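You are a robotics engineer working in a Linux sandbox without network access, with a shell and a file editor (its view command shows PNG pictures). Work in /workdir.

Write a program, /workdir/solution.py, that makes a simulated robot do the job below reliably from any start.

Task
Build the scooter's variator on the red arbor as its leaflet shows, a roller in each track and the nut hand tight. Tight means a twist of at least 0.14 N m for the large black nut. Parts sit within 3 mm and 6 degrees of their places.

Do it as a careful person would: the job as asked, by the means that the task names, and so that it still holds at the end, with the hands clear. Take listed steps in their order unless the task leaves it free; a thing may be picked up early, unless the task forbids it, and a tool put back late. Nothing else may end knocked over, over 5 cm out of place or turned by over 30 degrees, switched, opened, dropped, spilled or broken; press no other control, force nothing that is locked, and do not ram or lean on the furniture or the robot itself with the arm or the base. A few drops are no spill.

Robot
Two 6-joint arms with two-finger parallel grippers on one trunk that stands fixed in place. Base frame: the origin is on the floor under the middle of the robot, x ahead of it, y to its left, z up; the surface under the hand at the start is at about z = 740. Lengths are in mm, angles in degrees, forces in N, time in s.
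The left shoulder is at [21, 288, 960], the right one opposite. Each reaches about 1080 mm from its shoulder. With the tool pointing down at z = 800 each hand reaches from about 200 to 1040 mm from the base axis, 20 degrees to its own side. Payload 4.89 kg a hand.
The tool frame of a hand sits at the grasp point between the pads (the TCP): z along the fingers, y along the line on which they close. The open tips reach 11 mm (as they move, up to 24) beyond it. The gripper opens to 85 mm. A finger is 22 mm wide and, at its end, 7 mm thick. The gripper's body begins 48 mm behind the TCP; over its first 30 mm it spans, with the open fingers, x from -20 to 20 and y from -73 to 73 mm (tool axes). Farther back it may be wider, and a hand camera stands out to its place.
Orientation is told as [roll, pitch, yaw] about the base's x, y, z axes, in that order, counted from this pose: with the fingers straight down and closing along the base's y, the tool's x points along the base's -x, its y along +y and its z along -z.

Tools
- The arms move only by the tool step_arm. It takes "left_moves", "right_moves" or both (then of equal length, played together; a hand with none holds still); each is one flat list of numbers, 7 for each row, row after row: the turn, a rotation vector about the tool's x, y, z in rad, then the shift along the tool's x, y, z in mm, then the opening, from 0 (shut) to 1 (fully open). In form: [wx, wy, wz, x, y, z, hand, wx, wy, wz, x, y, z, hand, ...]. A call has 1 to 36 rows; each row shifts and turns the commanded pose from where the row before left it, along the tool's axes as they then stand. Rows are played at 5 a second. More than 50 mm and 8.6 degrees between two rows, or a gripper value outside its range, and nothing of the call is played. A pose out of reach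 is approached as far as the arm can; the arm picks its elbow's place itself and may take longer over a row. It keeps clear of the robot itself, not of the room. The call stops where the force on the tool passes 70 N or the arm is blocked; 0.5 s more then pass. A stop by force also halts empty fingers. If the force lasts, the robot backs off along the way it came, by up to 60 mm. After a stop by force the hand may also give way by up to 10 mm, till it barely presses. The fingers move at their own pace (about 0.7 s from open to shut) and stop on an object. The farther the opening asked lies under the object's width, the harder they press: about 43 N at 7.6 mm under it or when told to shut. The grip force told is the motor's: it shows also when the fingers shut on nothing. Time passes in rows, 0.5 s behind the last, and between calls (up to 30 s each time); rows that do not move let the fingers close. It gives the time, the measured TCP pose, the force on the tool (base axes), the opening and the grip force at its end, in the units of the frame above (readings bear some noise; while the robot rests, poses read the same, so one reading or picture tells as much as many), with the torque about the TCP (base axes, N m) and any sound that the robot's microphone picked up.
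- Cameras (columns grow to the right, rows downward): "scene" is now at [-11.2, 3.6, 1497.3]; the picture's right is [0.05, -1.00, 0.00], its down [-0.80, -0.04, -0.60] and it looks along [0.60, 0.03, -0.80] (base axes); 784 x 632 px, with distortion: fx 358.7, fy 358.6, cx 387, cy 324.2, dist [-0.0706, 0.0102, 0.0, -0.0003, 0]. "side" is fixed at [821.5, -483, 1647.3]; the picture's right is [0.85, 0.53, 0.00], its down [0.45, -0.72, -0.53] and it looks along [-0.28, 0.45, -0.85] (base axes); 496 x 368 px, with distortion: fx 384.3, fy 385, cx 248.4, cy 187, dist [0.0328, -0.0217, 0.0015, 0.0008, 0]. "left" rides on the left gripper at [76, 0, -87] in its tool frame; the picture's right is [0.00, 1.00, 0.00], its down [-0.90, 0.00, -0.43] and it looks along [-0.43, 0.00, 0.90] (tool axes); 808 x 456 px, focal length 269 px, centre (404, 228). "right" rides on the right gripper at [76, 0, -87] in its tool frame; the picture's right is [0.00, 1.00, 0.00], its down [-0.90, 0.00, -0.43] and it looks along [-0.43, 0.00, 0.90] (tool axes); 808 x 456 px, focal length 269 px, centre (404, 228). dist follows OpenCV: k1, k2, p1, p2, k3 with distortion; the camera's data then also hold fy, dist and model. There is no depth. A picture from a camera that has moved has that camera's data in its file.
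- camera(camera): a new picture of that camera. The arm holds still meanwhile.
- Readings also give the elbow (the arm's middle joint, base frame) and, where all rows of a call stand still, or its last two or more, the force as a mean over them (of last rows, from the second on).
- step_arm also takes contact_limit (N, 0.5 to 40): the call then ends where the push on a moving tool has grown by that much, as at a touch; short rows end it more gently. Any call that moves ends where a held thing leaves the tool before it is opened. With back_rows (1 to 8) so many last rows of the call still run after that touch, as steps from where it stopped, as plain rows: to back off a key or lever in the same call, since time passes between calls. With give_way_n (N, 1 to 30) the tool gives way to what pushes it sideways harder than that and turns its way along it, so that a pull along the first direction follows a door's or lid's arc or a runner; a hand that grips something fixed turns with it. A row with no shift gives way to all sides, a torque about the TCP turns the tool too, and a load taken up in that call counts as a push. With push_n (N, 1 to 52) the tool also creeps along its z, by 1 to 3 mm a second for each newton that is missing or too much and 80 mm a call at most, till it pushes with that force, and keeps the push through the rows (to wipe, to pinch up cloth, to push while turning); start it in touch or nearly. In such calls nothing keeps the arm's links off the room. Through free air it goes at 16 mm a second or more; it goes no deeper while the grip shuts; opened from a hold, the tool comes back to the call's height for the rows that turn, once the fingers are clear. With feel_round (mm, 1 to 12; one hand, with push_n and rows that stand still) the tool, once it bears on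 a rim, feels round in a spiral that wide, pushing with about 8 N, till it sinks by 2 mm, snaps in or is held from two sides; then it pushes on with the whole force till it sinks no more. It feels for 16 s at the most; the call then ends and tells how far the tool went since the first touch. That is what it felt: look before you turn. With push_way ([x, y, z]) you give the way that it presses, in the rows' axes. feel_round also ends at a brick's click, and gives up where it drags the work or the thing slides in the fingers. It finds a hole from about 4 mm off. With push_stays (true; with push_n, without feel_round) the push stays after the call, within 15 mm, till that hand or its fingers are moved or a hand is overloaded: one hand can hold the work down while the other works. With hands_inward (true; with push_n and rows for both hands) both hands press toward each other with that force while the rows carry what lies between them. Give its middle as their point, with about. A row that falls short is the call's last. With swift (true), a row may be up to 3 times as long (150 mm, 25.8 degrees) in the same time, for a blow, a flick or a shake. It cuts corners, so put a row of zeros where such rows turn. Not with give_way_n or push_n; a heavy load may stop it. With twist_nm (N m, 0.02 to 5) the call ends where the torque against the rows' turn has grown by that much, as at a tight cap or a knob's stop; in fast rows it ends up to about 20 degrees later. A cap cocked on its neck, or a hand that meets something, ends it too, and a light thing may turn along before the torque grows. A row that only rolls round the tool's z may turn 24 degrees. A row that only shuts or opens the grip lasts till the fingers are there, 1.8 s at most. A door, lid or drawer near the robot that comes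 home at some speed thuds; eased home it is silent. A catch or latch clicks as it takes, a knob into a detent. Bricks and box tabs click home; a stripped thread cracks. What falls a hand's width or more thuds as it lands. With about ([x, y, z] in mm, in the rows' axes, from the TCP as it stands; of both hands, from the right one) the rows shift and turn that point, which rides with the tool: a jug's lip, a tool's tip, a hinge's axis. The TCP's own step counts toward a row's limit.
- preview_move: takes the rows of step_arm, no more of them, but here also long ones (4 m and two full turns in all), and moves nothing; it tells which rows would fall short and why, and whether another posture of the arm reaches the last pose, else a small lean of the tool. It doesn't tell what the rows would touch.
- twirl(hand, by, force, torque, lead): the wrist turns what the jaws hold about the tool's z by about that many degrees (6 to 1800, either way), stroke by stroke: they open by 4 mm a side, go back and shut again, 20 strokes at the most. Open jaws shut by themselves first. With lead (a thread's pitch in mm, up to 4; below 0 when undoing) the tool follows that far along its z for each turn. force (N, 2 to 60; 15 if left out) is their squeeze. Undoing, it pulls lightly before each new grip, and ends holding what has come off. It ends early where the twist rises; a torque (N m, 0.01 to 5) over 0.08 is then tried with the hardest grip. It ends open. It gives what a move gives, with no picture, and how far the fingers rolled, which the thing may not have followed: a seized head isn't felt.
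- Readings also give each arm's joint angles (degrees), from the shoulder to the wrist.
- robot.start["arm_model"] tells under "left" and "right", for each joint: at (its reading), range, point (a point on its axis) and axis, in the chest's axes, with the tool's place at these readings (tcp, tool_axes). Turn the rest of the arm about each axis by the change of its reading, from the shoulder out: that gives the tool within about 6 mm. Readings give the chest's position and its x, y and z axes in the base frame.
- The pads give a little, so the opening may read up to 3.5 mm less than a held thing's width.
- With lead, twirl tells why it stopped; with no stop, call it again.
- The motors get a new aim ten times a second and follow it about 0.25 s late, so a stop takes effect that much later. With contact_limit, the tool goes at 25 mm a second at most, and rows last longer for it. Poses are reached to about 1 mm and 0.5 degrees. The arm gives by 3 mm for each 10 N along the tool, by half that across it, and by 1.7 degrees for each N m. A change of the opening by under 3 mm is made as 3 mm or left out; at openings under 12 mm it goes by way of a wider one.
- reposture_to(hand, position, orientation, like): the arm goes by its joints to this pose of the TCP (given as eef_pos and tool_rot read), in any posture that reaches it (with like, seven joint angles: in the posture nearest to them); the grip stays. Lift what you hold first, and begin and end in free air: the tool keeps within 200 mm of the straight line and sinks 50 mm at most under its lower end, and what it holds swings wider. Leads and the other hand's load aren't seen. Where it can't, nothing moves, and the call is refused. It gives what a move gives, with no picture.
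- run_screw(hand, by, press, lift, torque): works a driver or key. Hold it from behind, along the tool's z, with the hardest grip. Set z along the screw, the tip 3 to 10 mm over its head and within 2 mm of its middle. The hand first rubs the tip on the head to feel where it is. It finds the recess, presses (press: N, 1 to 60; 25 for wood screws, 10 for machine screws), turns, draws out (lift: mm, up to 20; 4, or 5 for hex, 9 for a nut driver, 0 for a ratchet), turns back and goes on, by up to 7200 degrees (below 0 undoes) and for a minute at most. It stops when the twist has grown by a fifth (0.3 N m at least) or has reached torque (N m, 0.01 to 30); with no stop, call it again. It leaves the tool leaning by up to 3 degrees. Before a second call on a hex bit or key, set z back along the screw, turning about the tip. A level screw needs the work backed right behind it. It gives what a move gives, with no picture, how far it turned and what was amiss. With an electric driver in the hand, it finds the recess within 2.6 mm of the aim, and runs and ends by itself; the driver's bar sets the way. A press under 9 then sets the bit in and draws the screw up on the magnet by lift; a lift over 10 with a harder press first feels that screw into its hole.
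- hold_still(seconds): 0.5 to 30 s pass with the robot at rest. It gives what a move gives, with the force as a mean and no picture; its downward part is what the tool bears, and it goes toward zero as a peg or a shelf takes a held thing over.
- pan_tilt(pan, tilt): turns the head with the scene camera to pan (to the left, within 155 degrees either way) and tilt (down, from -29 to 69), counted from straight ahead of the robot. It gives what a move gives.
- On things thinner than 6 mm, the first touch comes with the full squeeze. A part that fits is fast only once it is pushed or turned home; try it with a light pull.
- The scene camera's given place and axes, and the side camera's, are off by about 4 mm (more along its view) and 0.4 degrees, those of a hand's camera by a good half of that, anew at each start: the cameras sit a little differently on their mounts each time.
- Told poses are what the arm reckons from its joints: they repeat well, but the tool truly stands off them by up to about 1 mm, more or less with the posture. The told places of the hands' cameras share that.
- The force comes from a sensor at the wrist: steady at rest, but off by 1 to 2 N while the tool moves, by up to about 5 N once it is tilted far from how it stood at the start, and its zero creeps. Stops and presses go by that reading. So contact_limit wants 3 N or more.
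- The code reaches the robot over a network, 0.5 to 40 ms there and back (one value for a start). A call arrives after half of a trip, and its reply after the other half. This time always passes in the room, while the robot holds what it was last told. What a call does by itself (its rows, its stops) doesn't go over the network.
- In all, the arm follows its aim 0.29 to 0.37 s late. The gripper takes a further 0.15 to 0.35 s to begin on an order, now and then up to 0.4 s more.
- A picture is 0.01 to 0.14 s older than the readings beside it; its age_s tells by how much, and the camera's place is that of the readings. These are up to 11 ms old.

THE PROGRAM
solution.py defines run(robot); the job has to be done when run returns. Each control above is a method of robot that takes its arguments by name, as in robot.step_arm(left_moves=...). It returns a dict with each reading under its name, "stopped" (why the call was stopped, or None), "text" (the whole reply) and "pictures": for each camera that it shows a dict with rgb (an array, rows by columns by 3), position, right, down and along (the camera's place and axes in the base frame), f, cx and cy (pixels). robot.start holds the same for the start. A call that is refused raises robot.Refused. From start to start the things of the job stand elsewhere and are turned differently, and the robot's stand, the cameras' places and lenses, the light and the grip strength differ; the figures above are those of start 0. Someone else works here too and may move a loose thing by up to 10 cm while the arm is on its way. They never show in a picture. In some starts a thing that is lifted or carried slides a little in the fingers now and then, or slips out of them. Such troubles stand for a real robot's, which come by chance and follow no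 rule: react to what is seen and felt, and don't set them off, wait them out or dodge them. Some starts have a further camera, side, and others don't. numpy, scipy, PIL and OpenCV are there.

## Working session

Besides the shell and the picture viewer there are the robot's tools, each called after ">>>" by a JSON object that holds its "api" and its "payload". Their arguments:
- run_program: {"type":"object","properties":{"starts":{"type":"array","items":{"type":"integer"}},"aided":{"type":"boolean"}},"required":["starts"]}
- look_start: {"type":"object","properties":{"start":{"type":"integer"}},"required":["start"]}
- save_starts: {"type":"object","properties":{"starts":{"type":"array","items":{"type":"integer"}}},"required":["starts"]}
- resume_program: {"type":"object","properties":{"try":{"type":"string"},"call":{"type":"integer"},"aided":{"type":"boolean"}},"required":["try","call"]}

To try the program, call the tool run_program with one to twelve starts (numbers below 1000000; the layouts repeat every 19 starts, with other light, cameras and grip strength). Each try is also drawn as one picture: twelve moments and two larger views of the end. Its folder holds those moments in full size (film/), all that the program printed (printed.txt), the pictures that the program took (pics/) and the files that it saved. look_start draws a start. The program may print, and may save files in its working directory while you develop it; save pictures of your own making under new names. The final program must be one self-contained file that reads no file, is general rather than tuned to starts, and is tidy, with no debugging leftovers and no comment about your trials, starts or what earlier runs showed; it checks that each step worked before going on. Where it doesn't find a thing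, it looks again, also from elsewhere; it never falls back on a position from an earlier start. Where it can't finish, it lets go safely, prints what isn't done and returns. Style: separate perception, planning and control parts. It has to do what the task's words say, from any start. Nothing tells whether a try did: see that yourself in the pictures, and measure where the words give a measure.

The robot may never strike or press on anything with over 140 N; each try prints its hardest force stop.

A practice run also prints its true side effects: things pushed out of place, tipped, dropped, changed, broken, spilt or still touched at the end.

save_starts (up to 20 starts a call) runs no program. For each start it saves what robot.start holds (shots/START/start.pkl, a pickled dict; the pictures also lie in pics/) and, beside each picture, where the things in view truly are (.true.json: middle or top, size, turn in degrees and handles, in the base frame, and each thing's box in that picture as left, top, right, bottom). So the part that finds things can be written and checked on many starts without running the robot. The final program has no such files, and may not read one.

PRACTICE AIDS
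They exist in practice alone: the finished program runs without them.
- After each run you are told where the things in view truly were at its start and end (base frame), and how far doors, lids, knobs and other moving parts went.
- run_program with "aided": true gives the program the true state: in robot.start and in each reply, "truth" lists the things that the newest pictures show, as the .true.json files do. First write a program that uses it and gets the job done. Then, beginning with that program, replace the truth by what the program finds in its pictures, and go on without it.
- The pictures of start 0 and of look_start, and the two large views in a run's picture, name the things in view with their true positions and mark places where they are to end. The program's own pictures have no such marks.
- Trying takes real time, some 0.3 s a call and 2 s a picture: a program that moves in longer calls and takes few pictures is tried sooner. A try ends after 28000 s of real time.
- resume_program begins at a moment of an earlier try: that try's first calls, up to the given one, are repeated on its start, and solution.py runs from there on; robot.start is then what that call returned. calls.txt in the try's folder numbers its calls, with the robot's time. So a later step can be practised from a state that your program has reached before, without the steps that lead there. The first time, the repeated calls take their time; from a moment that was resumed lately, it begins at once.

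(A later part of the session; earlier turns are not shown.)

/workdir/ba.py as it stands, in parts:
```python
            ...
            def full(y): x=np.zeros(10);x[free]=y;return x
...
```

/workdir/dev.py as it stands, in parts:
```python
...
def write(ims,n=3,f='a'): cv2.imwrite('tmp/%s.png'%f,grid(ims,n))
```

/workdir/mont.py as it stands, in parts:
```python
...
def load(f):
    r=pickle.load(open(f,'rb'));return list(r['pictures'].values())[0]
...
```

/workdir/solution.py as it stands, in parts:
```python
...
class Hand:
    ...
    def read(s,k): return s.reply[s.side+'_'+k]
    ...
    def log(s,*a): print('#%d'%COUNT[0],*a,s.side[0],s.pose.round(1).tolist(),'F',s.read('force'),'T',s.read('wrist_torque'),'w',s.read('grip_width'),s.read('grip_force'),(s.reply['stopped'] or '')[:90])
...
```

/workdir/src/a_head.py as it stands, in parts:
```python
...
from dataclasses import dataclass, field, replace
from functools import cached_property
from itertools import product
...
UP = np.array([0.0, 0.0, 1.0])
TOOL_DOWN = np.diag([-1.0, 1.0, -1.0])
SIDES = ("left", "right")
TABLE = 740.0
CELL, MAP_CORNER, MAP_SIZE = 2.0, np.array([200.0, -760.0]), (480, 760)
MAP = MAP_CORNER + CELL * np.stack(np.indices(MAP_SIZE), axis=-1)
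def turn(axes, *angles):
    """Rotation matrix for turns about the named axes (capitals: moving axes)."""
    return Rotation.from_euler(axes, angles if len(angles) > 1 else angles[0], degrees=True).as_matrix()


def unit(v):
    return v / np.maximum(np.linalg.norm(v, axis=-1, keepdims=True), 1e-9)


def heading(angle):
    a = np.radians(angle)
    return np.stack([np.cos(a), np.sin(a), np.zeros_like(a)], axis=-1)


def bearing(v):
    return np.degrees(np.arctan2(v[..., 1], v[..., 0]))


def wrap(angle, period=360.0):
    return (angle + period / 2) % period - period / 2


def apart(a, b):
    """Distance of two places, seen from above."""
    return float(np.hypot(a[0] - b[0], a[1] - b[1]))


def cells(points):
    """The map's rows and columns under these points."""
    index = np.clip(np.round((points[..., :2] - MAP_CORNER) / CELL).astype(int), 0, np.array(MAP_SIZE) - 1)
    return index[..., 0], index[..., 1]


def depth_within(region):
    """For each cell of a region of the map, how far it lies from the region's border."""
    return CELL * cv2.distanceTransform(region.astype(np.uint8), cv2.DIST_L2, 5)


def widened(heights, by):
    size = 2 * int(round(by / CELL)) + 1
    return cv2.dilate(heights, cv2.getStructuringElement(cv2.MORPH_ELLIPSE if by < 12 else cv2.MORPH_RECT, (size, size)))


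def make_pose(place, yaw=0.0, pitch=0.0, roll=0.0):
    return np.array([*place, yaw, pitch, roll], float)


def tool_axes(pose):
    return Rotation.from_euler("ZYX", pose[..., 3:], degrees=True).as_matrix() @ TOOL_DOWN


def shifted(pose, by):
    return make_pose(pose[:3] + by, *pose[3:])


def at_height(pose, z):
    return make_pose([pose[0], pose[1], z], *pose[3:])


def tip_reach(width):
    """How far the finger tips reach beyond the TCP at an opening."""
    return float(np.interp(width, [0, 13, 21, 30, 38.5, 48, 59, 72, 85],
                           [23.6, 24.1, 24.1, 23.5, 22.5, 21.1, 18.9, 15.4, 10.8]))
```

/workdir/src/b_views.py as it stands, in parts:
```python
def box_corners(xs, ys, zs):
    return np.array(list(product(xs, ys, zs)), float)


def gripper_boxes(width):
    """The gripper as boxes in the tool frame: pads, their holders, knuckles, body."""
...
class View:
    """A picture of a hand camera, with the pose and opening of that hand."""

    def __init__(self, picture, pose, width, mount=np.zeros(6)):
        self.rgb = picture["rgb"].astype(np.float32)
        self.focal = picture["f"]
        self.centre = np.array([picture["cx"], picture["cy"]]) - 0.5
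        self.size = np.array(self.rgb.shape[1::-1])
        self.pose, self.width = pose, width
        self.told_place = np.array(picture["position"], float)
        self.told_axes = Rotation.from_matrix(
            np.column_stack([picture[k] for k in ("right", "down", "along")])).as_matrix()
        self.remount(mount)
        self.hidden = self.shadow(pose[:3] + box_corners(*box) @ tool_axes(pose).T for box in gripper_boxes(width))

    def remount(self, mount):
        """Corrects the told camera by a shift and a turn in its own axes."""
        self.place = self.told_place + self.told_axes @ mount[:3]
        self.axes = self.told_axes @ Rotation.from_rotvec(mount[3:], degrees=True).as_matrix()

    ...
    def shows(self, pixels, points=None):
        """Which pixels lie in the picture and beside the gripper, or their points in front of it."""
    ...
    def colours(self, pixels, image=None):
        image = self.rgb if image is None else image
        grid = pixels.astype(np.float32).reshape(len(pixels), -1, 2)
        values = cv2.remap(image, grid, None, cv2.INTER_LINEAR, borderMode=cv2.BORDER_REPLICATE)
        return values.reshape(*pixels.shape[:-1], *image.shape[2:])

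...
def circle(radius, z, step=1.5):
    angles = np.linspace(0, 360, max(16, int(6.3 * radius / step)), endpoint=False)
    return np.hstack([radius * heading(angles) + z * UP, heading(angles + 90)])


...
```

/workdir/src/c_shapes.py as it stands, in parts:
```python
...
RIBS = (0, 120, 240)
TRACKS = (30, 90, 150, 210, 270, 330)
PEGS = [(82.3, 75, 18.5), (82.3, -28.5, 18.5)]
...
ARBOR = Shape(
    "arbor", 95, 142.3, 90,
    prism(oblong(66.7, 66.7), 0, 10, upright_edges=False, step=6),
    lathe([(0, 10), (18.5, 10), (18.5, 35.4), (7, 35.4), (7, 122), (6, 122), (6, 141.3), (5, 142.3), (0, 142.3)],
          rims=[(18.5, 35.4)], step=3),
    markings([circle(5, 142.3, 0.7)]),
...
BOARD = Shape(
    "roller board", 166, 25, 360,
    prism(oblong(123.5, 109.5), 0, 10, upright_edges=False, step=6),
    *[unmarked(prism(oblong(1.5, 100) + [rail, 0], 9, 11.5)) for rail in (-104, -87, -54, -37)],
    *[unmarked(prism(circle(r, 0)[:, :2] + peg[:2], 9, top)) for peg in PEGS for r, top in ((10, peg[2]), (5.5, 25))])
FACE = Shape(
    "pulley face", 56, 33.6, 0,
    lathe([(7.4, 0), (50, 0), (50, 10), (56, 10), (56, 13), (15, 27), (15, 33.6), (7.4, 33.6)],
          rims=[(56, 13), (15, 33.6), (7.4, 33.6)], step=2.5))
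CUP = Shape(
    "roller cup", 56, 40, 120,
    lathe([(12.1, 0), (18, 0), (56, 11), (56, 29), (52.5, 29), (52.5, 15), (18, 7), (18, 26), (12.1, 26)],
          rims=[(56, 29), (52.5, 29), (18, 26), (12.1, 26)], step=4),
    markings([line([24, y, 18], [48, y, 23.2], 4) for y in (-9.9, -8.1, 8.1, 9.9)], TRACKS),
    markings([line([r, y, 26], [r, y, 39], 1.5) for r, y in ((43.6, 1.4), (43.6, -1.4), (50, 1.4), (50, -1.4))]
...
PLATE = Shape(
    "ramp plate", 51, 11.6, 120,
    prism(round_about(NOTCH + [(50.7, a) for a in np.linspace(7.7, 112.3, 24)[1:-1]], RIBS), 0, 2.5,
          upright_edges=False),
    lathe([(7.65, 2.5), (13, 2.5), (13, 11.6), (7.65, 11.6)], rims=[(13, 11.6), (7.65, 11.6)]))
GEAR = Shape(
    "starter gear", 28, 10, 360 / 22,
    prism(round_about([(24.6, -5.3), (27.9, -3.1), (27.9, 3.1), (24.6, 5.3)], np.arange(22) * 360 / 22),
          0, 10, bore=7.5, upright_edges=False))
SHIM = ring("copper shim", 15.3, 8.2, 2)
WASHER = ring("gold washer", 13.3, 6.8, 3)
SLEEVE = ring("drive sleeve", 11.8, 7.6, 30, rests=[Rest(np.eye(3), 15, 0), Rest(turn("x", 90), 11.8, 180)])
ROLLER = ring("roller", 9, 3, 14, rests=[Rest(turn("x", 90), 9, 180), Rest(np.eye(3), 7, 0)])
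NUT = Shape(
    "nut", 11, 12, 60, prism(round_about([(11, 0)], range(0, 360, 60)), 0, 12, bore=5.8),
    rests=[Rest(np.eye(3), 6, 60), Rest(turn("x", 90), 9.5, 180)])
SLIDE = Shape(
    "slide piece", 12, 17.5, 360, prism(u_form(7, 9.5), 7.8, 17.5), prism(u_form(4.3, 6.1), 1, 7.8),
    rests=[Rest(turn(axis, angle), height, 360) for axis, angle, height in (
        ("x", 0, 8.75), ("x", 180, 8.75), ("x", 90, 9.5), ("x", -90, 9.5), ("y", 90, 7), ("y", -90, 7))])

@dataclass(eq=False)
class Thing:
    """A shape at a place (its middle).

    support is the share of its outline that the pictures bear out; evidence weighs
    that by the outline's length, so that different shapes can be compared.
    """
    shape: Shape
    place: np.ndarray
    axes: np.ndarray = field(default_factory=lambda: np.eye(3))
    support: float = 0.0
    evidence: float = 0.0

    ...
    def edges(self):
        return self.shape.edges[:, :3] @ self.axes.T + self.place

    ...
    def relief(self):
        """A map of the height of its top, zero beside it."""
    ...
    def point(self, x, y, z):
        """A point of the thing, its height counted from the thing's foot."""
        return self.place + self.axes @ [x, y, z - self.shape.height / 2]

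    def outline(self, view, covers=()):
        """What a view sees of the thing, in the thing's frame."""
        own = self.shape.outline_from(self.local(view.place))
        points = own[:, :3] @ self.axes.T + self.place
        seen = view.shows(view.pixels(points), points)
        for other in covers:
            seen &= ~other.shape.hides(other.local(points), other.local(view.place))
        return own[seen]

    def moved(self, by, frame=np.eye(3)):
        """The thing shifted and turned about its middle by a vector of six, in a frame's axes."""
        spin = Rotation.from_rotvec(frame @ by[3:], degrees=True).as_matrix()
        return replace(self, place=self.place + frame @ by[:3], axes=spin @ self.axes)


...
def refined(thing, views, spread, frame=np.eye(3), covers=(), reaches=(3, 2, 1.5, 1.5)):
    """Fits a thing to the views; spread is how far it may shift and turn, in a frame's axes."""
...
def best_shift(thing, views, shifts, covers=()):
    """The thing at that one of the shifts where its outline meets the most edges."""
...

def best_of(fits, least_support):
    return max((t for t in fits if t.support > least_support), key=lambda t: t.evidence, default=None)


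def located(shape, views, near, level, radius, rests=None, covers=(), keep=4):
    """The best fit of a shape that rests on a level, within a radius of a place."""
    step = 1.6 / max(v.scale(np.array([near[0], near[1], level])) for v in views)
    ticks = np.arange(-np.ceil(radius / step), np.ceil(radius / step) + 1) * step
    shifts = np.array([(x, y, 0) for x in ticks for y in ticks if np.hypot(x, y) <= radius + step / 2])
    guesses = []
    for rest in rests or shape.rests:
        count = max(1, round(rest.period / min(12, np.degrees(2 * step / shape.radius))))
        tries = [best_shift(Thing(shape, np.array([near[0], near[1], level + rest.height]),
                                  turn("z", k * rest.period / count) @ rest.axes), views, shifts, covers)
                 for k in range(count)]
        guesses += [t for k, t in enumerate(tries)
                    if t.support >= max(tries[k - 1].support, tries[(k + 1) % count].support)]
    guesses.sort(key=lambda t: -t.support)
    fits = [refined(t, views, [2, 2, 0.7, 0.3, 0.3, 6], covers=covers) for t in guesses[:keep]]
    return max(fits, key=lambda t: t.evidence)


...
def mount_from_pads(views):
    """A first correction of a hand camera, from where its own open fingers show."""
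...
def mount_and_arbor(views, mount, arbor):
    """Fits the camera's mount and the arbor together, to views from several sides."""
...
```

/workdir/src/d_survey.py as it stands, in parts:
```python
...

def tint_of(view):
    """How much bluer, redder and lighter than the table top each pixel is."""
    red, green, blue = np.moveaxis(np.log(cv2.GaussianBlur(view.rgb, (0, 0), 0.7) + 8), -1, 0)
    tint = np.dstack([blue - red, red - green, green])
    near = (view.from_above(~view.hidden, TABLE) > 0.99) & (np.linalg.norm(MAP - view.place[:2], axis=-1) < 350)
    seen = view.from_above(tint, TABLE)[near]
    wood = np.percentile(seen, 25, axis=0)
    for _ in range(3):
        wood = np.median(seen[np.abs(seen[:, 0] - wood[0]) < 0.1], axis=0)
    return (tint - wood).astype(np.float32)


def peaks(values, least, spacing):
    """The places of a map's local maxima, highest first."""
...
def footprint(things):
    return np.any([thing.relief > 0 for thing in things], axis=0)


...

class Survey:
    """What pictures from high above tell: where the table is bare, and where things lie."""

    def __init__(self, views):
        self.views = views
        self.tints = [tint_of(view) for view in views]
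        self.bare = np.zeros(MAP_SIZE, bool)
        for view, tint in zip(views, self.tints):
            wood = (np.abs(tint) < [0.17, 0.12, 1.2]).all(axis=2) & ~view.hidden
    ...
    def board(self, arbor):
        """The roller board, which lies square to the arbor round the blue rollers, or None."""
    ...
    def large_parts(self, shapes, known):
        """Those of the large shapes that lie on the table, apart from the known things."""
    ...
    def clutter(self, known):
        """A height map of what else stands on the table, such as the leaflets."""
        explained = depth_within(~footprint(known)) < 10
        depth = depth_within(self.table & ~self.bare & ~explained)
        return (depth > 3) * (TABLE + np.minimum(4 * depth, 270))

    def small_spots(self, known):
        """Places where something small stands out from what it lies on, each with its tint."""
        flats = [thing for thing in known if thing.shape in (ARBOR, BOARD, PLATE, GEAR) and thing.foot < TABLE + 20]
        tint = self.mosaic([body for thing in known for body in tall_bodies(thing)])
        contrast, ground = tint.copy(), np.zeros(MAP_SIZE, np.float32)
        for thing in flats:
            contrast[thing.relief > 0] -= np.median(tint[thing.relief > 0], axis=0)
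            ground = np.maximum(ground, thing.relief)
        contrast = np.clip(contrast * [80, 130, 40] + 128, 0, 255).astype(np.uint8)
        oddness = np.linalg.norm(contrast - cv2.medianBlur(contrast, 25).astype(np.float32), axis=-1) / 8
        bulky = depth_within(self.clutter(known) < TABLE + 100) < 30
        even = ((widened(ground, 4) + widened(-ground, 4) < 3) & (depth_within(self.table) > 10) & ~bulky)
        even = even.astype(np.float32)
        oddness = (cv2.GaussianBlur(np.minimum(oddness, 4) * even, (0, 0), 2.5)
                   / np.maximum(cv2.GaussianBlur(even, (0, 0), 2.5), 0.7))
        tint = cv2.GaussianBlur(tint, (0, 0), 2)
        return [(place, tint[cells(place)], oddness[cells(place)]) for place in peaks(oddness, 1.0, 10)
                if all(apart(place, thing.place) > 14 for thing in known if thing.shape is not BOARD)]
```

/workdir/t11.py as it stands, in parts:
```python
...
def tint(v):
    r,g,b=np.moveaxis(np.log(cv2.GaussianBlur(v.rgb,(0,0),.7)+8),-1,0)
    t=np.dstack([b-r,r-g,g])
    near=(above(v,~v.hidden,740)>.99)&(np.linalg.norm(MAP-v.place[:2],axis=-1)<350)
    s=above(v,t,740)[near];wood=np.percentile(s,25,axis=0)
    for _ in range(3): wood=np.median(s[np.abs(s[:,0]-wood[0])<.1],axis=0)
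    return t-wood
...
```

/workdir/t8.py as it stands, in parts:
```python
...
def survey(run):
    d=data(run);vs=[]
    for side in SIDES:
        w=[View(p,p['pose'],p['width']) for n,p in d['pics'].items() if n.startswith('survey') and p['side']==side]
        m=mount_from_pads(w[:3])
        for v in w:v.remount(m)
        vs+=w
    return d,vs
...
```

```bash
cd /workdir && python - <<'E'
def edit(f):
    global s,name
    name=f;s=open(f).read()
def rep(a,b):
    global s
    assert s.count(a)==1,(a,s.count(a))
    s=s.replace(a,b);open(name,'w').write(s)
edit('src/a_head.py')
rep("from functools import cached_property","from functools import cached_property, lru_cache")
edit('src/b_views.py')
rep("def __init__(self, picture, pose, width, mount=np.zeros(6)):","def __init__(self, picture, pose, width, mount=np.zeros(6), wood_hue=0.0):")
rep("self.pose, self.width = pose, width","self.pose, self.width, self.wood_hue = pose, width, wood_hue")
edit('src/c_shapes.py')
rep('''def best_of(''','''def shift_grid(radius, step, heights=(0,)):
    ticks = np.arange(-np.ceil(radius / step), np.ceil(radius / step) + 1) * step
    return np.array([(x, y, z) for x, y, z in product(ticks, ticks, heights) if np.hypot(x, y) <= radius + step / 2])


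def sought(thing, views, shifts, turns, spread, frame=np.eye(3), covers=()):
    """The best fit among shifts and turns (rotation vectors) of a thing, in a frame's axes."""
    tries = [best_shift(thing.moved(np.array([0, 0, 0, *t]), frame), views, shifts @ frame.T, covers) for t in turns]
    return refined(max(tries, key=lambda t: t.support), views, spread, frame, covers, reaches=(2, 1.5, 1.5))


def spins(span, axis=UP, step=1.5):
    return np.arange(-int(span / step), int(span / step) + 1)[:, None] * step * np.array(axis)


def hue_of(thing, views):
    """How much bluer than the table the top of a thing is."""
    points = np.column_stack([MAP[thing.relief > 0], thing.relief[thing.relief > 0]])
    hues = []
    for view in views:
        pixels = view.pixels(points)
        red, _, blue = np.log(view.colours(pixels[:, None])[:, 0] + 8).T
        hues += list((blue - red - view.wood_hue)[view.shows(pixels, points)])
    return float(np.median(hues)) if hues else 0.0


def best_of(''')
rep('''    ticks = np.arange(-np.ceil(radius / step), np.ceil(radius / step) + 1) * step
    shifts = np.array([(x, y, 0) for x in ticks for y in ticks if np.hypot(x, y) <= radius + step / 2])
    guesses''','''    shifts = shift_grid(radius, step)
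    guesses''')
rep('''    def outline(self, view''','''    def seen_from(self, pose):
        """The thing in the frame of a tool at this pose."""
        axes = tool_axes(pose)
        return replace(self, place=(self.place - pose[:3]) @ axes, axes=axes.T @ self.axes)

    def carried_to(self, pose):
        """A thing given in the tool frame, with the tool at this pose."""
        axes = tool_axes(pose)
        return replace(self, place=pose[:3] + axes @ self.place, axes=axes @ self.axes)

    def outline(self, view''')
edit('src/d_survey.py')
rep('''def tint_of(view):
    """How much bluer, redder and lighter than the table top each pixel is."""''','''HUES = {ROLLER: (1.1, -0.48), SHIM: (-0.2, 0.1), WASHER: (0.05, -0.1),
        SLIDE: (0.33, -0.13), SLEEVE: (0.33, -0.13), NUT: (0.33, -0.13)}


def tint_of(view):
    """How much bluer, redder and lighter than the table top each pixel is; notes the table's hue."""''')
rep('''    return (tint - wood).astype(np.float32)''','''    view.wood_hue = float(wood[0])
    return (tint - wood).astype(np.float32)''')
rep('''class Survey:''','''@dataclass(eq=False)
class Spot:
    """A place that stands out in the survey: its hue, and how clearly it is a thing of its own."""
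    place: np.ndarray
    hue: np.ndarray
    merit: float

    def hue_gap(self, shape):
        return float(np.linalg.norm(self.hue - HUES[shape]))


class Survey:''')
rep('''        """Places where something small stands out from what it lies on, each with its tint."""''','''        """The spots where something small stands out from what it lies on."""''')
rep('''        bulky = depth_within(self.clutter(known) < TABLE + 100) < 30
''','''        clutter = self.clutter(known)
        bulky = depth_within(clutter < TABLE + 100) < 30
''')
a=s.index('        tint = cv2.GaussianBlur(tint, (0, 0), 2)')
rep(s[a:],'''        hue = cv2.GaussianBlur(tint, (0, 0), 2)[..., :2]
        crowding = cv2.GaussianBlur((clutter > 0).astype(np.float32), (0, 0), 12)
        return [Spot(place, hue[cells(place)], oddness[cells(place)] - 4 * crowding[cells(place)])
                for place in peaks(oddness, 1.0, 10)
                if all(apart(place, thing.place) > 14 for thing in known if thing.shape is not BOARD)]


# =============================================================================
# Perception: a close look at a part
# =============================================================================

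def has_its_hue(thing, views):
    low, high = {ROLLER: (0.65, 9), SHIM: (-9, 0.2), WASHER: (-9, 0.4)}.get(thing.shape, (0.0, 0.8))
    return low < hue_of(thing, views) < high


def recognised(shapes, views, near, levels, covers, radius=12):
    """The one of the shapes that lies near a place on one of the levels, or None."""
    fits = [located(shape, views, near, level, radius, covers=covers) for shape, level in product(shapes, levels)]
    thing = best_of([t for t in fits if has_its_hue(t, views)], 0.25)
    if thing is None:
        return None
    leaning = refined(thing, views, [2, 2, 3, 8, 8, 6], covers=covers, reaches=(4, 3, 2, 1.5, 1.5))
    return best_of([leaning if leaning.support > thing.support + 0.06 else thing], 0.42)


def in_fingers(thing, view):
    """Where a thing has come to be between the fingers that have just closed on it."""
    frame = tool_axes(view.pose)
    thing = thing.moved(np.array([0, -thing.seen_from(view.pose).place[1], 0, 0, 0, 0]), frame)
    span = 0 if thing.shape.rests[0].period == 0 and thing.lean < 45 else 16
    return sought(thing, [view], np.outer(np.arange(-1.5, 1.6, 0.5), frame[:, 0]), spins(span), [0.8, 0.8, 0.15, 0.3, 0.3, 3])


def still_in_fingers(thing, view):
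    """Where a carried thing is now: as it was, unless the picture clearly shows that it has slid."""
    frame = tool_axes(view.pose)
    steady = refined(thing, [view], [0.3, 0.3, 0.3, 0.2, 0.2, 1], frame, reaches=(1.5, 1.5))
    sinks = np.outer(np.arange(-9, 1.1, 0.5), frame[2])
    shifts = (sinks[:, None] + np.outer(np.arange(-2, 2.1, 0.5), [1, 0, 0])).reshape(-1, 3)
    slid = sought(thing, [view], shifts, spins(24, [0, 1, 0], 3), [1, 0.5, 1.5, 0.5, 4, 1], frame)
    return slid if slid.support > steady.support + 0.1 else steady
''')
E
cat > src/e_plan.py <<'E'


# =============================================================================
# Planning: the leaflet, and how each part is held and put in
# =============================================================================

def spiral(*radii):
    return [(*(r * heading(a))[:2], 0) for r in radii for a in (0, 180, 90, 270, 45, 225, 135, 315)]


ANY_YAW = tuple(range(0, 360, 10))
BY_SIXTHS = tuple(range(0, 360, 60))
SIDEWAYS = [(x, y * s, 0) for x, y in ((0, 1.3), (0, 2.6), (1.5, 0), (0, 4), (0, 6)) for s in (1, -1) if y or s > 0] \
    + [(-1.5, 0, 0)]
NOTCH_SEARCH = spiral(1.2) + [(0, 0, a) for a in (5, -5, 10, -10)] + spiral(2.4)


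@dataclass(frozen=True)
class Step:
    """One picture of the leaflet."""
    count: int            # how many of the part go on
    foot: float           # the height of its seat over the table
    tips: float           # how far over its foot the finger tips hold it
    width: float          # its width there
    yaws: tuple           # the hand's yaws against the part's that give this hold
    enough: float         # how far short of its depth it may be let go
    nudges: list          # where to try when it catches: along tool x, tool y and in yaw
    drop: float = 0.0     # how far over its seat it is let go
    squeeze: float = 8.0
    leeway: float = 1.0   # how much higher the tips may hold it


LEAFLET = {
    FACE: Step(1, 36.0, 28.0, 29.5, ANY_YAW, 12, spiral(1.2, 2.4)),
    SHIM: Step(1, 70.0, -2.0, 30.6, ANY_YAW, 12, spiral(1.2, 2.4), drop=3, squeeze=4, leeway=2.8),
    SLEEVE: Step(1, 72.0, 12.0, 22.6, ANY_YAW, 12, spiral(1.2, 2.4), leeway=4),
    CUP: Step(1, 71.4, 23.2, 35.6, BY_SIXTHS, 8, spiral(1.2, 2.4)),
    ROLLER: Step(6, 82.0, 9.5, 14.0, (0, 180), 1.6, SIDEWAYS, drop=3),
    PLATE: Step(1, 101.2, 4.5, 26.3, ANY_YAW, 2.5, NOTCH_SEARCH),
    SLIDE: Step(3, 96.2, 9.5, 19.0, (0, 180), 2.5, SIDEWAYS),
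    GEAR: Step(1, 112.6, 2.5, 55.5, ANY_YAW, 6, spiral(1.2, 2.4)),
    WASHER: Step(1, 122.6, 0.3, 26.6, ANY_YAW, 8, spiral(1.2, 2.4), squeeze=4),
    NUT: Step(1, 125.7, 3.0, 19.0, BY_SIXTHS, 4, spiral(1.0, 2.0), drop=8.6, leeway=2),
}
LARGE = (FACE, CUP, PLATE, GEAR)
THREAD_PITCH, HAND_TIGHT = 1.75, 0.28


class Stack:
    """The arbor, as each hand has measured it, and the parts that are on it."""

    def __init__(self, arbors):
        self.arbors = arbors
        self.parts = {shape: [] for shape in LEAFLET}

    @property
    def arbor(self):
        return self.arbors["left"]

    @property
    def things(self):
        return [self.arbor, *(thing for things in self.parts.values() for thing in things)]

    def seats(self, shape, side):
        """All places of a kind of part, taken or not."""
        base, rest = self.arbors[side].point(0, 0, 0), shape.rests[0]
        z = base[2] + LEAFLET[shape].foot + rest.height
        if shape in (ROLLER, SLIDE):
            carrier, radius, angles = (CUP, 30.5, TRACKS) if shape is ROLLER else (PLATE, 43.1, RIBS)
            carrier = self.parts[carrier][0]
            return [Thing(shape, np.array([*(carrier.place + radius * heading(carrier.yaw + a))[:2], z]),
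                          turn("z", carrier.yaw + a) @ rest.axes) for a in angles]
        yaw = self.parts[CUP][0].yaw if shape is PLATE else self.arbor.yaw + 180
        return [Thing(shape, np.array([*base[:2], z]), turn("z", yaw))]

    def free_seats(self, shape, side):
        return [seat for seat in self.seats(shape, side)
                if all(apart(seat.place, thing.place) > 10 for thing in self.parts[shape])]


# =============================================================================
# Planning: reach and clearance
# =============================================================================

class Arm:
    """Where an arm's wrist lies for poses of its tool, and how well it reaches them."""

    def __init__(self, start, side):
        model, chest = start["arm_model"][side], np.array(start["chest axes"])
        points = np.array([*model["point"], model["tcp"]]) @ chest + start["chest position"]
        axes = np.array(model["axis"]) @ chest
        wrist = points[6] + axes[6] * ((points[5] - points[6]) @ axes[6])
        self.side, self.outward = side, 1 if side == "left" else -1
        self.pivot = points[0]
        self.span = sum(np.linalg.norm(np.cross(points[b] - points[a], axes[1])) for a, b in ((1, 3), (3, 4)))
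        self.offset = (wrist - self.pivot) @ axes[1]
        self.link = abs((wrist - points[4]) @ axes[5])
        self.hand = np.linalg.norm(wrist - points[7])

    def posture(self, poses):
        """For each pose: the three joints of the wrist, the arm's bearing and the hand's twist against it."""
        axes = tool_axes(poses)
        wrist = poses[:, :3] - self.hand * axes[..., 2]
        away = (wrist - self.pivot)[:, :2]
        facing = bearing(away) - np.degrees(np.arcsin(np.clip(self.offset / np.linalg.norm(away, axis=1), -1, 1)))
        across = heading(facing + 90)
        ahead = unit(np.cross(axes[..., 2], across))
        twist = np.degrees(np.arctan2(-(axes[..., 0] * np.cross(ahead, axes[..., 2])).sum(axis=1),
                                      -(axes[..., 0] * ahead).sum(axis=1)))
        bend = wrist - self.link * ahead
        return np.stack([wrist, bend, bend - self.offset * across], axis=1), facing, twist

    def unwound(self, poses):
        """The poses, each with that count of its yaw which the wrist can turn to."""
        poses = np.array(poses, float)
        _, facing, twist = self.posture(poses)
        poses[:, 3] = facing + twist + wrap(poses[:, 3] - facing - twist)
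        return poses

    def strain(self, poses):
        """A cost for each pose, endless if it is out of reach or too far on the other arm's side."""
        joints, _, twist = self.posture(poses)
        stretch = np.linalg.norm(joints[:, 2] - self.pivot, axis=1)
        crossing = np.maximum(-self.outward * poses[:, 1], -self.outward * joints[:, 0, 1])
        within = (np.abs(twist) < 164) & (stretch > 200) & (stretch < self.span - 12) & (crossing < 270)
        return np.where(within, (twist / 130) ** 2 + np.maximum(crossing, 0) / 150, np.inf)


@lru_cache
def hand_points(*widths):
    """Points on the finger pads, and on the rest of the hand with its camera, in the tool frame."""
    def filled(box, step):
        return box_corners(*(np.linspace(a, b, int(abs(b - a) / step) + 2) for a, b in box))

    boxes = [gripper_boxes(width) for width in widths]
    pads = [filled(box, 7) for b in boxes for box in (b[0], b[3])]
    rest = [filled(box, 16) for b in boxes for box in (b[1], b[2], b[4], b[5])]
    rest += [filled(((22, 97), (-15, 15), (-115, -83)), 16), filled(((-22, 22), (-45, 45), (-100, -48)), 22)]
    rest += [circle(38, z, 14)[:, :3] for z in (-100, -135, -170, -205)]
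    return np.vstack(pads), np.vstack(rest)


class Terrain:
    """Height maps of the table: one of the known things, and one with all else that may stand there."""

    def __init__(self, things, clutter):
        self.known = np.max([np.full(MAP_SIZE, TABLE, np.float32), *(thing.relief for thing in things)], axis=0)
        self.all = np.maximum(self.known, clutter).astype(np.float32)
        self.maps = {}

    def lack(self, poses, points, margin, wary):
        """How far each pose must rise for its points (in the base frame) to keep a margin to the sides."""
        if (margin, wary) not in self.maps:
            self.maps[margin, wary] = widened(self.all if wary else self.known, margin)
        if points.ndim == 2:
            points = poses[:, None, :3] + points @ np.swapaxes(tool_axes(poses), 1, 2)
        return (self.maps[margin, wary][cells(points)] - points[..., 2]).max(axis=1)

    def wrist_lack(self, arm, poses, wary):
        return self.lack(poses, arm.posture(poses)[0] - 62 * UP, 56, wary)

    def headroom_lack(self, arm, poses, width, load=None):
        """How far each pose must rise to pass well clear of everything, with its load."""
        points = np.vstack([*hand_points(round(width)), *([] if load is None else [load.edges[::3]])])
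        lack = np.maximum(self.lack(poses, points, 12, True) + 14, self.wrist_lack(arm, poses, True))
        return np.minimum(lack, TABLE + 300 - poses[:, 2])

    def crowding(self, arm, poses, opening, width):
        """A cost for gripping at each pose, endless if the hand would touch a known thing."""
        pads, rest = hand_points(round(opening), round(width))
        touches = ((self.lack(poses, pads, 2, False) > 0) | (self.lack(poses, rest, 4, False) > -2)
                   | (self.wrist_lack(arm, poses, False) > 0))
        cost = (1.5 * (self.lack(poses, pads, 4, False) > 0) + 0.7 * (self.lack(poses, pads, 8, False) > 0)
                + 1.0 * (self.lack(poses, rest, 12, False) > 0))
        for lack in (self.lack(poses, pads, 4, True), self.lack(poses, rest, 8, True), self.wrist_lack(arm, poses, True)):
            cost = cost + np.maximum(lack, 0) / 12
        return np.where(touches, np.inf, cost)

    def levels(self, place):
        """The heights on which something near a place may rest."""
        heights = np.sort(self.known[np.linalg.norm(MAP - place[:2], axis=-1) < 9])
        groups = np.split(heights, np.flatnonzero(np.diff(heights) > 1.8) + 1)
        return [float(np.median(g)) for g in groups if len(g) > 0.15 * len(heights)]

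    def in_sight(self, eyes, point, from_distance):
        """Whether each eye sees a point, leaving aside what is close to that point."""
        rays = unit(eyes - point)
        samples = point + rays[:, None] * np.arange(from_distance, 130, 3.0)[:, None]
        return (self.known[cells(samples)] < samples[..., 2]).all(axis=1)


def straight(start, goal, step):
    """The poses of a straight move, one for each row."""
    way = goal - start
    count = int(max(1, np.ceil(np.linalg.norm(way[:3]) / step), np.ceil(np.abs(way[3:]).sum() / 8)))
    return [start + way * (k + 1) / count for k in range(count)]


def route(arm, terrain, start, goal, width, load):
    """A way that rises, passes over whatever lies between, and comes down on the goal."""
    step = 42 if load is None else 30
    fine = np.array([start, *straight(start, goal, 8)])
    lack = terrain.headroom_lack(arm, fine, width, load)
    if apart(start, goal) > 30:
        lack = np.maximum(lack, TABLE + 80 - fine[:, 2])
    needed = fine[:, 2] + np.maximum(lack, 0)
    along = np.linspace(0, max(apart(start, goal), 1), len(fine))
    fine[:, 2] = (needed - 0.8 * np.maximum(np.abs(along[:, None] - along) - step, 0)).max(axis=1)
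    way = [start]
    for k, pose in enumerate(fine):
        if k in (0, len(fine) - 1) or len(straight(way[-1], fine[k + 1], step)) > 1:
            way += straight(way[-1], pose, step)
    return way[1:] + straight(way[-1], goal, step)


def viewpoints(arm, terrain, point, now, count=2):
    """Poses from which the hand camera sees a point closely, from different sides."""
    poses = arm.unwound([make_pose(point + 58 * UP, yaw) for yaw in range(0, 360, 15)])
    rise = np.maximum(terrain.headroom_lack(arm, poses, 85), 0)
    poses[:, 2] += rise
    eyes = poses[:, :3] + tool_axes(poses) @ [76, 0, -87]
    cost = rise / 25 + 0.5 * arm.strain(poses) + 6 * ~terrain.in_sight(eyes, point, 14)
    chosen = []
    for _ in range(count):
        best = np.argmin(cost + np.abs(poses[:, 3] - (chosen[-1] if chosen else now)[3]) / 300)
        if np.isfinite(cost[best]):
            chosen.append(poses[best])
            cost = cost + 8 * (np.abs(wrap(poses[:, 3] - poses[best, 3])) < 88)
    return chosen


# =============================================================================
# Planning: grasps
# =============================================================================

@dataclass
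class Grasp:
    """A way to take a thing; flip is the turn that it gets if it is only put elsewhere."""
    thing: Thing
    side: str
    pose: np.ndarray
    width: float
    opening: float
    squeeze: float
    cost: float
    flip: float = 0.0


def with_tips_at(point, width, yaw, pitch=0.0):
    pose = make_pose(point, yaw, pitch)
    return shifted(pose, -tool_axes(pose)[:, 2] * tip_reach(width))


def poses_for(arm, hold, seat, period):
    """The poses that bring a held thing to a seat, turned by any multiple of a period (0: anyhow)."""
    turns = Rotation.from_euler("z", np.arange(0, 360, max(period, 10))[:, None], degrees=True).as_matrix()
    axes = turns @ seat.axes @ hold.axes.T
    angles = Rotation.from_matrix(axes @ TOOL_DOWN).as_euler("ZYX", degrees=True)
    return arm.unwound(np.hstack([seat.place - axes @ hold.place, angles]))


def seat_pose(arm, hold, seats):
    """The easiest pose that brings a held part to one of the seats, and that seat; or None."""
    period = 0 if hold.shape in (GEAR, NUT) else hold.shape.rests[0].period
    options = [(cost, pose, seat) for seat in seats for poses in [poses_for(arm, hold, seat, period)]
               for cost, pose in zip(arm.strain(poses), poses) if np.isfinite(cost)]
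    return min(options, key=lambda o: o[0])[1:] if options else None


def mounting_grasps(thing, arms, terrain):
    """The grasps from straight above with which a part can go on the arbor, best first."""
    step, grasps = LEAFLET[thing.shape], []
    if thing.lean > 7:
        return grasps
    tips = thing.place + UP * (step.tips - thing.shape.rests[0].height)
    for arm, (slack, cost) in product(arms, ((10 if thing.shape is CUP else 14, 0), (8, 1.2))):
        poses = arm.unwound([with_tips_at(tips, step.width, thing.yaw + yaw) for yaw in step.yaws])
        pads = hand_points(round(step.width + slack), round(step.width))[0]
        rise = np.clip(terrain.lack(poses, pads, 2, False) + 0.3, 0, step.leeway)
        poses[:, 2] += rise
        costs = cost + rise + arm.strain(poses) + terrain.crowding(arm, poses, step.width + slack, step.width)
        grasps += [Grasp(thing, arm.side, pose, step.width, step.width + slack, step.squeeze, c)
                   for pose, c in zip(poses, costs) if np.isfinite(c)]
    return sorted(grasps, key=lambda g: g.cost)


def flipped(thing, yaw, flip):
    return thing.moved(np.array([0, 0, 0, 0, flip, 0]), turn("z", yaw))


def moving_grasps(thing, arms, terrain):
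    """The grasps with which a small part can be put elsewhere, and on the way set upright; best first."""
    grasps = []
    round_about_upright = thing.shape.rests[0].period != 360 and abs(thing.axes[2, 2]) > 0.9
    yaws = BY_SIXTHS if thing.shape is NUT and round_about_upright else \
        range(0, 360, 20) if round_about_upright else (0, 90, 180, 270)
    for yaw in thing.yaw + np.array(yaws):
        width = float(np.ptp(thing.edges @ heading(yaw + 90)))
        options = [(pitch, 0, abs(pitch) / 25 + (12 if thing.lean > 45 else 0)) for pitch in (0, -20, 20, -35, 35, 50)]
        if thing.lean > 45:
            options += [(pitch, flip, 0 if flipped(thing, yaw, flip).lean < 30 else 6)
                        for pitch, flip in ((-35, 90), (55, -90)) if flipped(thing, yaw, flip).lean < thing.lean - 45]
        holds = [(pitch, flip, cost + (3 - deep) / 2 + abs(aside) / 2 + 0.1 * abs(aside - 1), deep, aside)
                 for (pitch, flip, cost), deep, aside in product(options, (3, 1, -1), (0, -2, 2, -5, 5))]
        poses = np.array([with_tips_at(thing.place + tool_axes(make_pose(thing.place, yaw, pitch)) @ [aside, 0, deep],
                                       width, yaw, pitch) for pitch, _, _, deep, aside in holds])
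        fit = [sets_down(thing, pose, flip, width) for pose, (_, flip, *_) in zip(poses, holds)]
        for arm, (slack, more) in product(arms, ((14, 0), (8, 1.2))):
            poses = arm.unwound(poses)
            costs = more + arm.strain(poses) + terrain.crowding(arm, shifted_down(poses), width + slack, width)
            grasps += [Grasp(thing, arm.side, pose, width, width + slack, 8.0, c + hold[2], hold[1])
                       for pose, c, hold, ok in zip(poses, costs, holds, fit) if ok and np.isfinite(c)]
    return sorted(grasps, key=lambda g: g.cost)


def shifted_down(poses, by=0.8):
    return poses - [0, 0, by, 0, 0, 0]


def sets_down(thing, pose, flip, width):
    """Whether the thing, once flipped, reaches lower than the fingers that hold it."""
    after = make_pose(pose[:3], pose[3], pose[4] + flip)
    pads = hand_points(round(width))[0] @ tool_axes(after)[2] + after[2]
    return pads.min() > thing.seen_from(pose).carried_to(after).foot + 0.8


def table_pose(arm, terrain, places, hold, attitude, width):
    """The easiest pose that sets a held thing on the table at one of the places, in a given attitude."""
    options = []
    for rank, place in enumerate(places):
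        seat = replace(attitude, place=np.array([*place, TABLE + attitude.place[2] - attitude.foot]))
        poses = poses_for(arm, hold, seat, 0)
        costs = 0.3 * rank + arm.strain(poses) + terrain.crowding(arm, shifted_down(poses, -4), width + 14, width)
        options += [(cost, pose) for cost, pose in zip(costs, poses) if np.isfinite(cost)]
    return min(options, key=lambda o: o[0])[1] if options else None


def free_places(survey, things, near):
    """Places on the bare table with room round them, away from the arbor; the best first."""
    room = depth_within(survey.bare & ~footprint(things))
    arbor = next(thing for thing in things if thing.shape is ARBOR)
    fair = (np.linalg.norm(MAP - arbor.place[:2], axis=-1) > 150) & (MAP[..., 0] < 850) & (np.abs(MAP[..., 1]) < 480)
    merit = 200 + np.minimum(room, 75) - np.linalg.norm(MAP - near[:2], axis=-1) / 8
    merit = (merit * (fair & (room > 35))).astype(np.float32)
    places = []
    while len(places) < 8 and merit.max() > 0:
        places.append(MAP[np.unravel_index(merit.argmax(), MAP_SIZE)])
        merit[np.linalg.norm(MAP - places[-1], axis=-1) < 70] = 0
    return places
E
cat > src/f_hand.py <<'E'


# =============================================================================
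# Control: one hand
# =============================================================================

class Setback(Exception):
    """Something did not go as planned; a fresh look and another try may mend it."""


class GiveUp(Exception):
    """The job cannot be finished."""


class Hand:
    """Moves one hand, keeps track of its commanded pose and of what it holds."""

    def __init__(self, robot, side):
        self.robot, self.side, self.reply = robot, side, robot.start
        self.arm = Arm(robot.start, side)
        self.aim = np.zeros(6)
        self.aim = self.pose
        self.opening = self.width
        self.mount, self.wood_hue = np.zeros(6), 0.0
        self.hold, self.held_width = None, 0.0

    @property
    def width(self):
        return self.reply[self.side + "_grip_width"]

    @property
    def pose(self):
        roll, pitch, yaw = self.reply[self.side + "_tool_rot"]
        return make_pose(self.reply[self.side + "_eef_pos"], self.aim[3] + wrap(yaw - self.aim[3]), pitch, roll)

    @property
    def held(self):
        return self.hold.carried_to(self.pose)

    def follow(self, way, **options):
        """Plays the poses of a way.  Tells whether a touch, if one was asked for, ended it."""
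        for first in range(0, len(way), 36):
            leg = [self.aim, *way[first:first + 36]]
            rows = []
            for a, b in zip(leg, leg[1:]):
                axes = tool_axes(a)
                rows += [*Rotation.from_matrix(axes.T @ tool_axes(b)).as_rotvec(), *((b - a)[:3] @ axes),
                         min(self.opening / 85, 1.0)]
            self.reply = self.robot.step_arm(**{self.side + "_moves": [float(v) for v in rows]}, **options)
            stop = self.reply["stopped"]
            touched = bool(stop) and "as much as was asked" in stop
            self.aim = leg[-1]
            if touched:
                self.aim = at_height(self.aim, self.pose[2])
            elif stop:
                self.aim = self.pose
            miss, play = self.pose - self.aim, np.array([0.9, 0.9, 0.9, 0.45, 0.45, 0.45])
            if not options:
                self.aim = self.aim + miss - np.clip(miss, -play, play)
            if self.hold and ("left the tool" in (stop or "") or self.width < self.held_width - 2.8):
                lost, self.hold = self.hold.shape.name, None
                raise Setback(f"the {lost} slipped from the fingers")
            if touched:
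                return True
            if stop or np.abs(miss).max() > 8:
                raise Setback(f"the {self.side} arm did not get there")
        return False

    def move(self, goal, step=30):
        self.follow(straight(self.aim, goal, step))

    def rise(self, by):
        self.move(shifted(self.aim, by * UP), 15)

    def line_up(self, goal):
        """Moves to a pose and takes out what the finger tips then stand off to the side."""
        self.move(goal)
        for _ in range(2):
            miss = (self.pose[:3] - goal[:3] + 22 * (tool_axes(self.pose) - tool_axes(goal))[:, 2]) * [1, 1, 0]
            if np.abs(miss).max() < 0.55:
                return
            self.aim = shifted(goal, miss)
            self.move(goal)

    def feel_down(self, z, step=3.0, limit=4.5):
        """Sinks to a height or till it touches; tells by how much it fell short."""
        if self.aim[2] > z:
            self.follow(straight(self.aim, at_height(self.aim, z), step), contact_limit=limit)
        return self.pose[2] - z

    def set_fingers(self, opening):
        self.opening = max(opening, 0.0)
        self.follow([self.aim] * 3)

    def let_go(self, slack):
        self.hold = None
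        self.set_fingers(self.held_width + slack)

    def look(self):
        self.follow([self.aim])
        picture = self.robot.camera(camera=self.side)["pictures"][self.side]
        return View(picture, self.pose, self.width, self.mount, self.wood_hue)

    def twirl(self, by, **options):
        """Turns what lies between the fingers; tells whether the twist asked for was reached."""
        self.hold = None
        self.reply = self.robot.twirl(hand=self.side, by=by, **options)
        self.aim, self.opening = self.arm.unwound([self.pose])[0], self.width
        return "torque asked for" in (self.reply["stopped"] or "")
E
cat > src/g_job.py <<'E'


# =============================================================================
# Control: the job
# =============================================================================

SURVEY_HEIGHT = TABLE + 300
SURVEY_ROWS = {"left": (150, 380), "right": (-100, -320)}
ARBOR_ROOM = 125


class Job:
    """Finds the parts and puts them on the arbor, checking each step."""

    def __init__(self, robot):
        self.hands = {side: Hand(robot, side) for side in SIDES}
        self.hand = self.hands["right"]
        self.survey = self.stack = self.board = None
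        self.clutter = np.zeros(MAP_SIZE, np.float32)
        self.surveys = 0
        self.loose = []            # the parts that lie about
        self.dead_ends = []        # places where a close look found nothing
        self.blocked = []          # grasps that met something or did not hold
        self.last_place = None     # where a missing part was last
        self.unchecked = False     # whether the stack may have changed since it was last looked at
        self.tight = False

    # ---- what is known

    @property
    def things(self):
        return [*self.stack.things, self.board, *self.loose]

    def terrain(self, without=None):
        return Terrain([thing for thing in self.things if thing and thing is not without], self.clutter)

    def missing(self, shapes=LEAFLET):
        return [shape for shape in shapes
                if sum(thing.shape is shape for thing in self.loose + self.stack.things) < LEAFLET[shape].count]

    # ---- getting about

    def travel(self, goal, opening=None, without=None):
        hand = self.hand
        width = max(hand.width, opening or 0)
        way = route(hand.arm, self.terrain(without), hand.aim, goal, width, hand.hold)
        if opening is not None and hand.aim[2] < way[0][2] - 1:
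            hand.follow(way[:1])
            way = way[1:]
        hand.opening = hand.opening if opening is None else opening
        hand.follow(way)

    def park(self):
        hand = self.hand
        rest = make_pose([430, 520 * hand.arm.outward, TABLE + 360])
        if apart(hand.aim, rest) > 5:
            if self.stack:
                self.travel(rest)
            else:
                hand.move(at_height(hand.aim, max(hand.aim[2], SURVEY_HEIGHT)))
                hand.move(rest, 42)

    def use(self, side):
        """Makes a hand the working one, with the other out of its way."""
        if side != self.hand.side:
            self.park()
            self.hand = self.hands[side]
        return self.hand

    def look_round(self, point, count=2, without=None):
        """Close pictures of a point from several sides, by the hand that is nearer."""
        if self.hand.arm.outward * point[1] < -130:
            self.use("left" if point[1] > 0 else "right")
        views = []
        for pose in viewpoints(self.hand.arm, self.terrain(), point, self.hand.aim, count):
            self.travel(pose, opening=85)
            views.append(self.hand.look())
        return views

    # ---- finding things

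    def survey_table(self):
        """Pictures of the whole table from high above, each time from somewhat other places."""
        dx, dy, yaw = [(0, 0, 0), (-70, 60, 20), (-35, -70, -20), (-100, 0, 0)][self.surveys % 4]
        views = []
        for side in sorted(SIDES, key=lambda s: s != self.hand.side):
            hand, own = self.use(side), []
            for k, y in enumerate(SURVEY_ROWS[side][::-1]):
                for x in (480, 660, 840)[::1 - 2 * k]:
                    pose = make_pose([x + dx, y + dy, SURVEY_HEIGHT], yaw)
                    if self.stack and not own:
                        self.travel(pose, opening=85)
                    hand.opening = 85
                    hand.move(pose, 42)
                    own.append(hand.look())
            if not self.stack:
                hand.mount = mount_from_pads(own[:3])
                for view in own:
                    view.remount(hand.mount)
            views.append((hand, own))
        self.survey = Survey([view for _, own in views for view in own])
        self.surveys += 1
        for hand, own in views:
            hand.wood_hue = float(np.median([view.wood_hue for view in own]))

    def find_fixtures(self):
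        """Finds the arbor and the roller board, and measures the arbor and the camera of each hand."""
        for _ in range(4):
            self.survey_table()
            arbor = self.survey.arbor()
            self.board = arbor and self.survey.board(arbor)
            if self.board:
                break
        else:
            raise GiveUp("the arbor or the roller board was not found")
        self.stack = Stack({side: arbor for side in SIDES})
        self.last_place = arbor.place
        self.add_large_parts()
        for side in sorted(SIDES, key=lambda s: s != self.hand.side):
            hand, views = self.use(side), []
            for yaw in (-110, 0, 110):
                self.travel(hand.arm.unwound([make_pose(arbor.point(0, 0, ARBOR.height + 26), yaw)])[0], opening=85)
                views.append(hand.look())
            rough = located(ARBOR, views, arbor.place, TABLE, 8)
            hand.mount, self.stack.arbors[side] = mount_and_arbor(views, hand.mount, rough)
        if apart(*(arbor.place for arbor in self.stack.arbors.values())) > 3:
            raise GiveUp("the two hands do not agree on where the arbor is")

    def add_large_parts(self):
        self.loose += self.survey.large_parts(self.missing(LARGE), self.things)
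        self.clutter = self.survey.clutter(self.things)

    def examine(self, place, shapes, without=None):
        """Looks closely at a place for one of the shapes."""
        levels = self.terrain(without).levels(place)
        views = self.look_round(np.array([place[0], place[1], max(levels) + 8]))
        covers = [thing for thing in self.things
                  if thing is not without and thing.shape is not BOARD and apart(thing.place, place) < 130]
        return recognised(shapes, views, place, levels, covers) if views else None

    def add_small_parts(self):
        """Looks at the survey's spots, the most promising first, till no small part is missing."""
        pegs = [self.board.point(*peg) for peg in PEGS]
        spots = [spot for spot in self.survey.small_spots(self.things) if all(apart(spot.place, p) > 20 for p in pegs)]
        spots += [Spot(peg[:2], np.array(HUES[WASHER]), 4.0) for peg in pegs]
        vain = 0
        while vain < 8:
            wanted = self.missing(HUES)
            spots = [spot for spot in spots if any(spot.hue_gap(shape) < 0.7 for shape in wanted)
                     and all(apart(spot.place, thing.place) > 14 for thing in self.loose)]
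            if not spots:
                break
            spot = max(spots, key=lambda s: (
                s.merit - 2.5 * min(s.hue_gap(shape) for shape in wanted) - apart(s.place, self.last_place) / 500
                - apart(s.place, self.hand.aim) / 1000 - 1.5 * sum(apart(s.place, p) < 10 for p in self.dead_ends)))
            spots.remove(spot)
            on_peg = any(apart(spot.place, peg) < 1 for peg in pegs)
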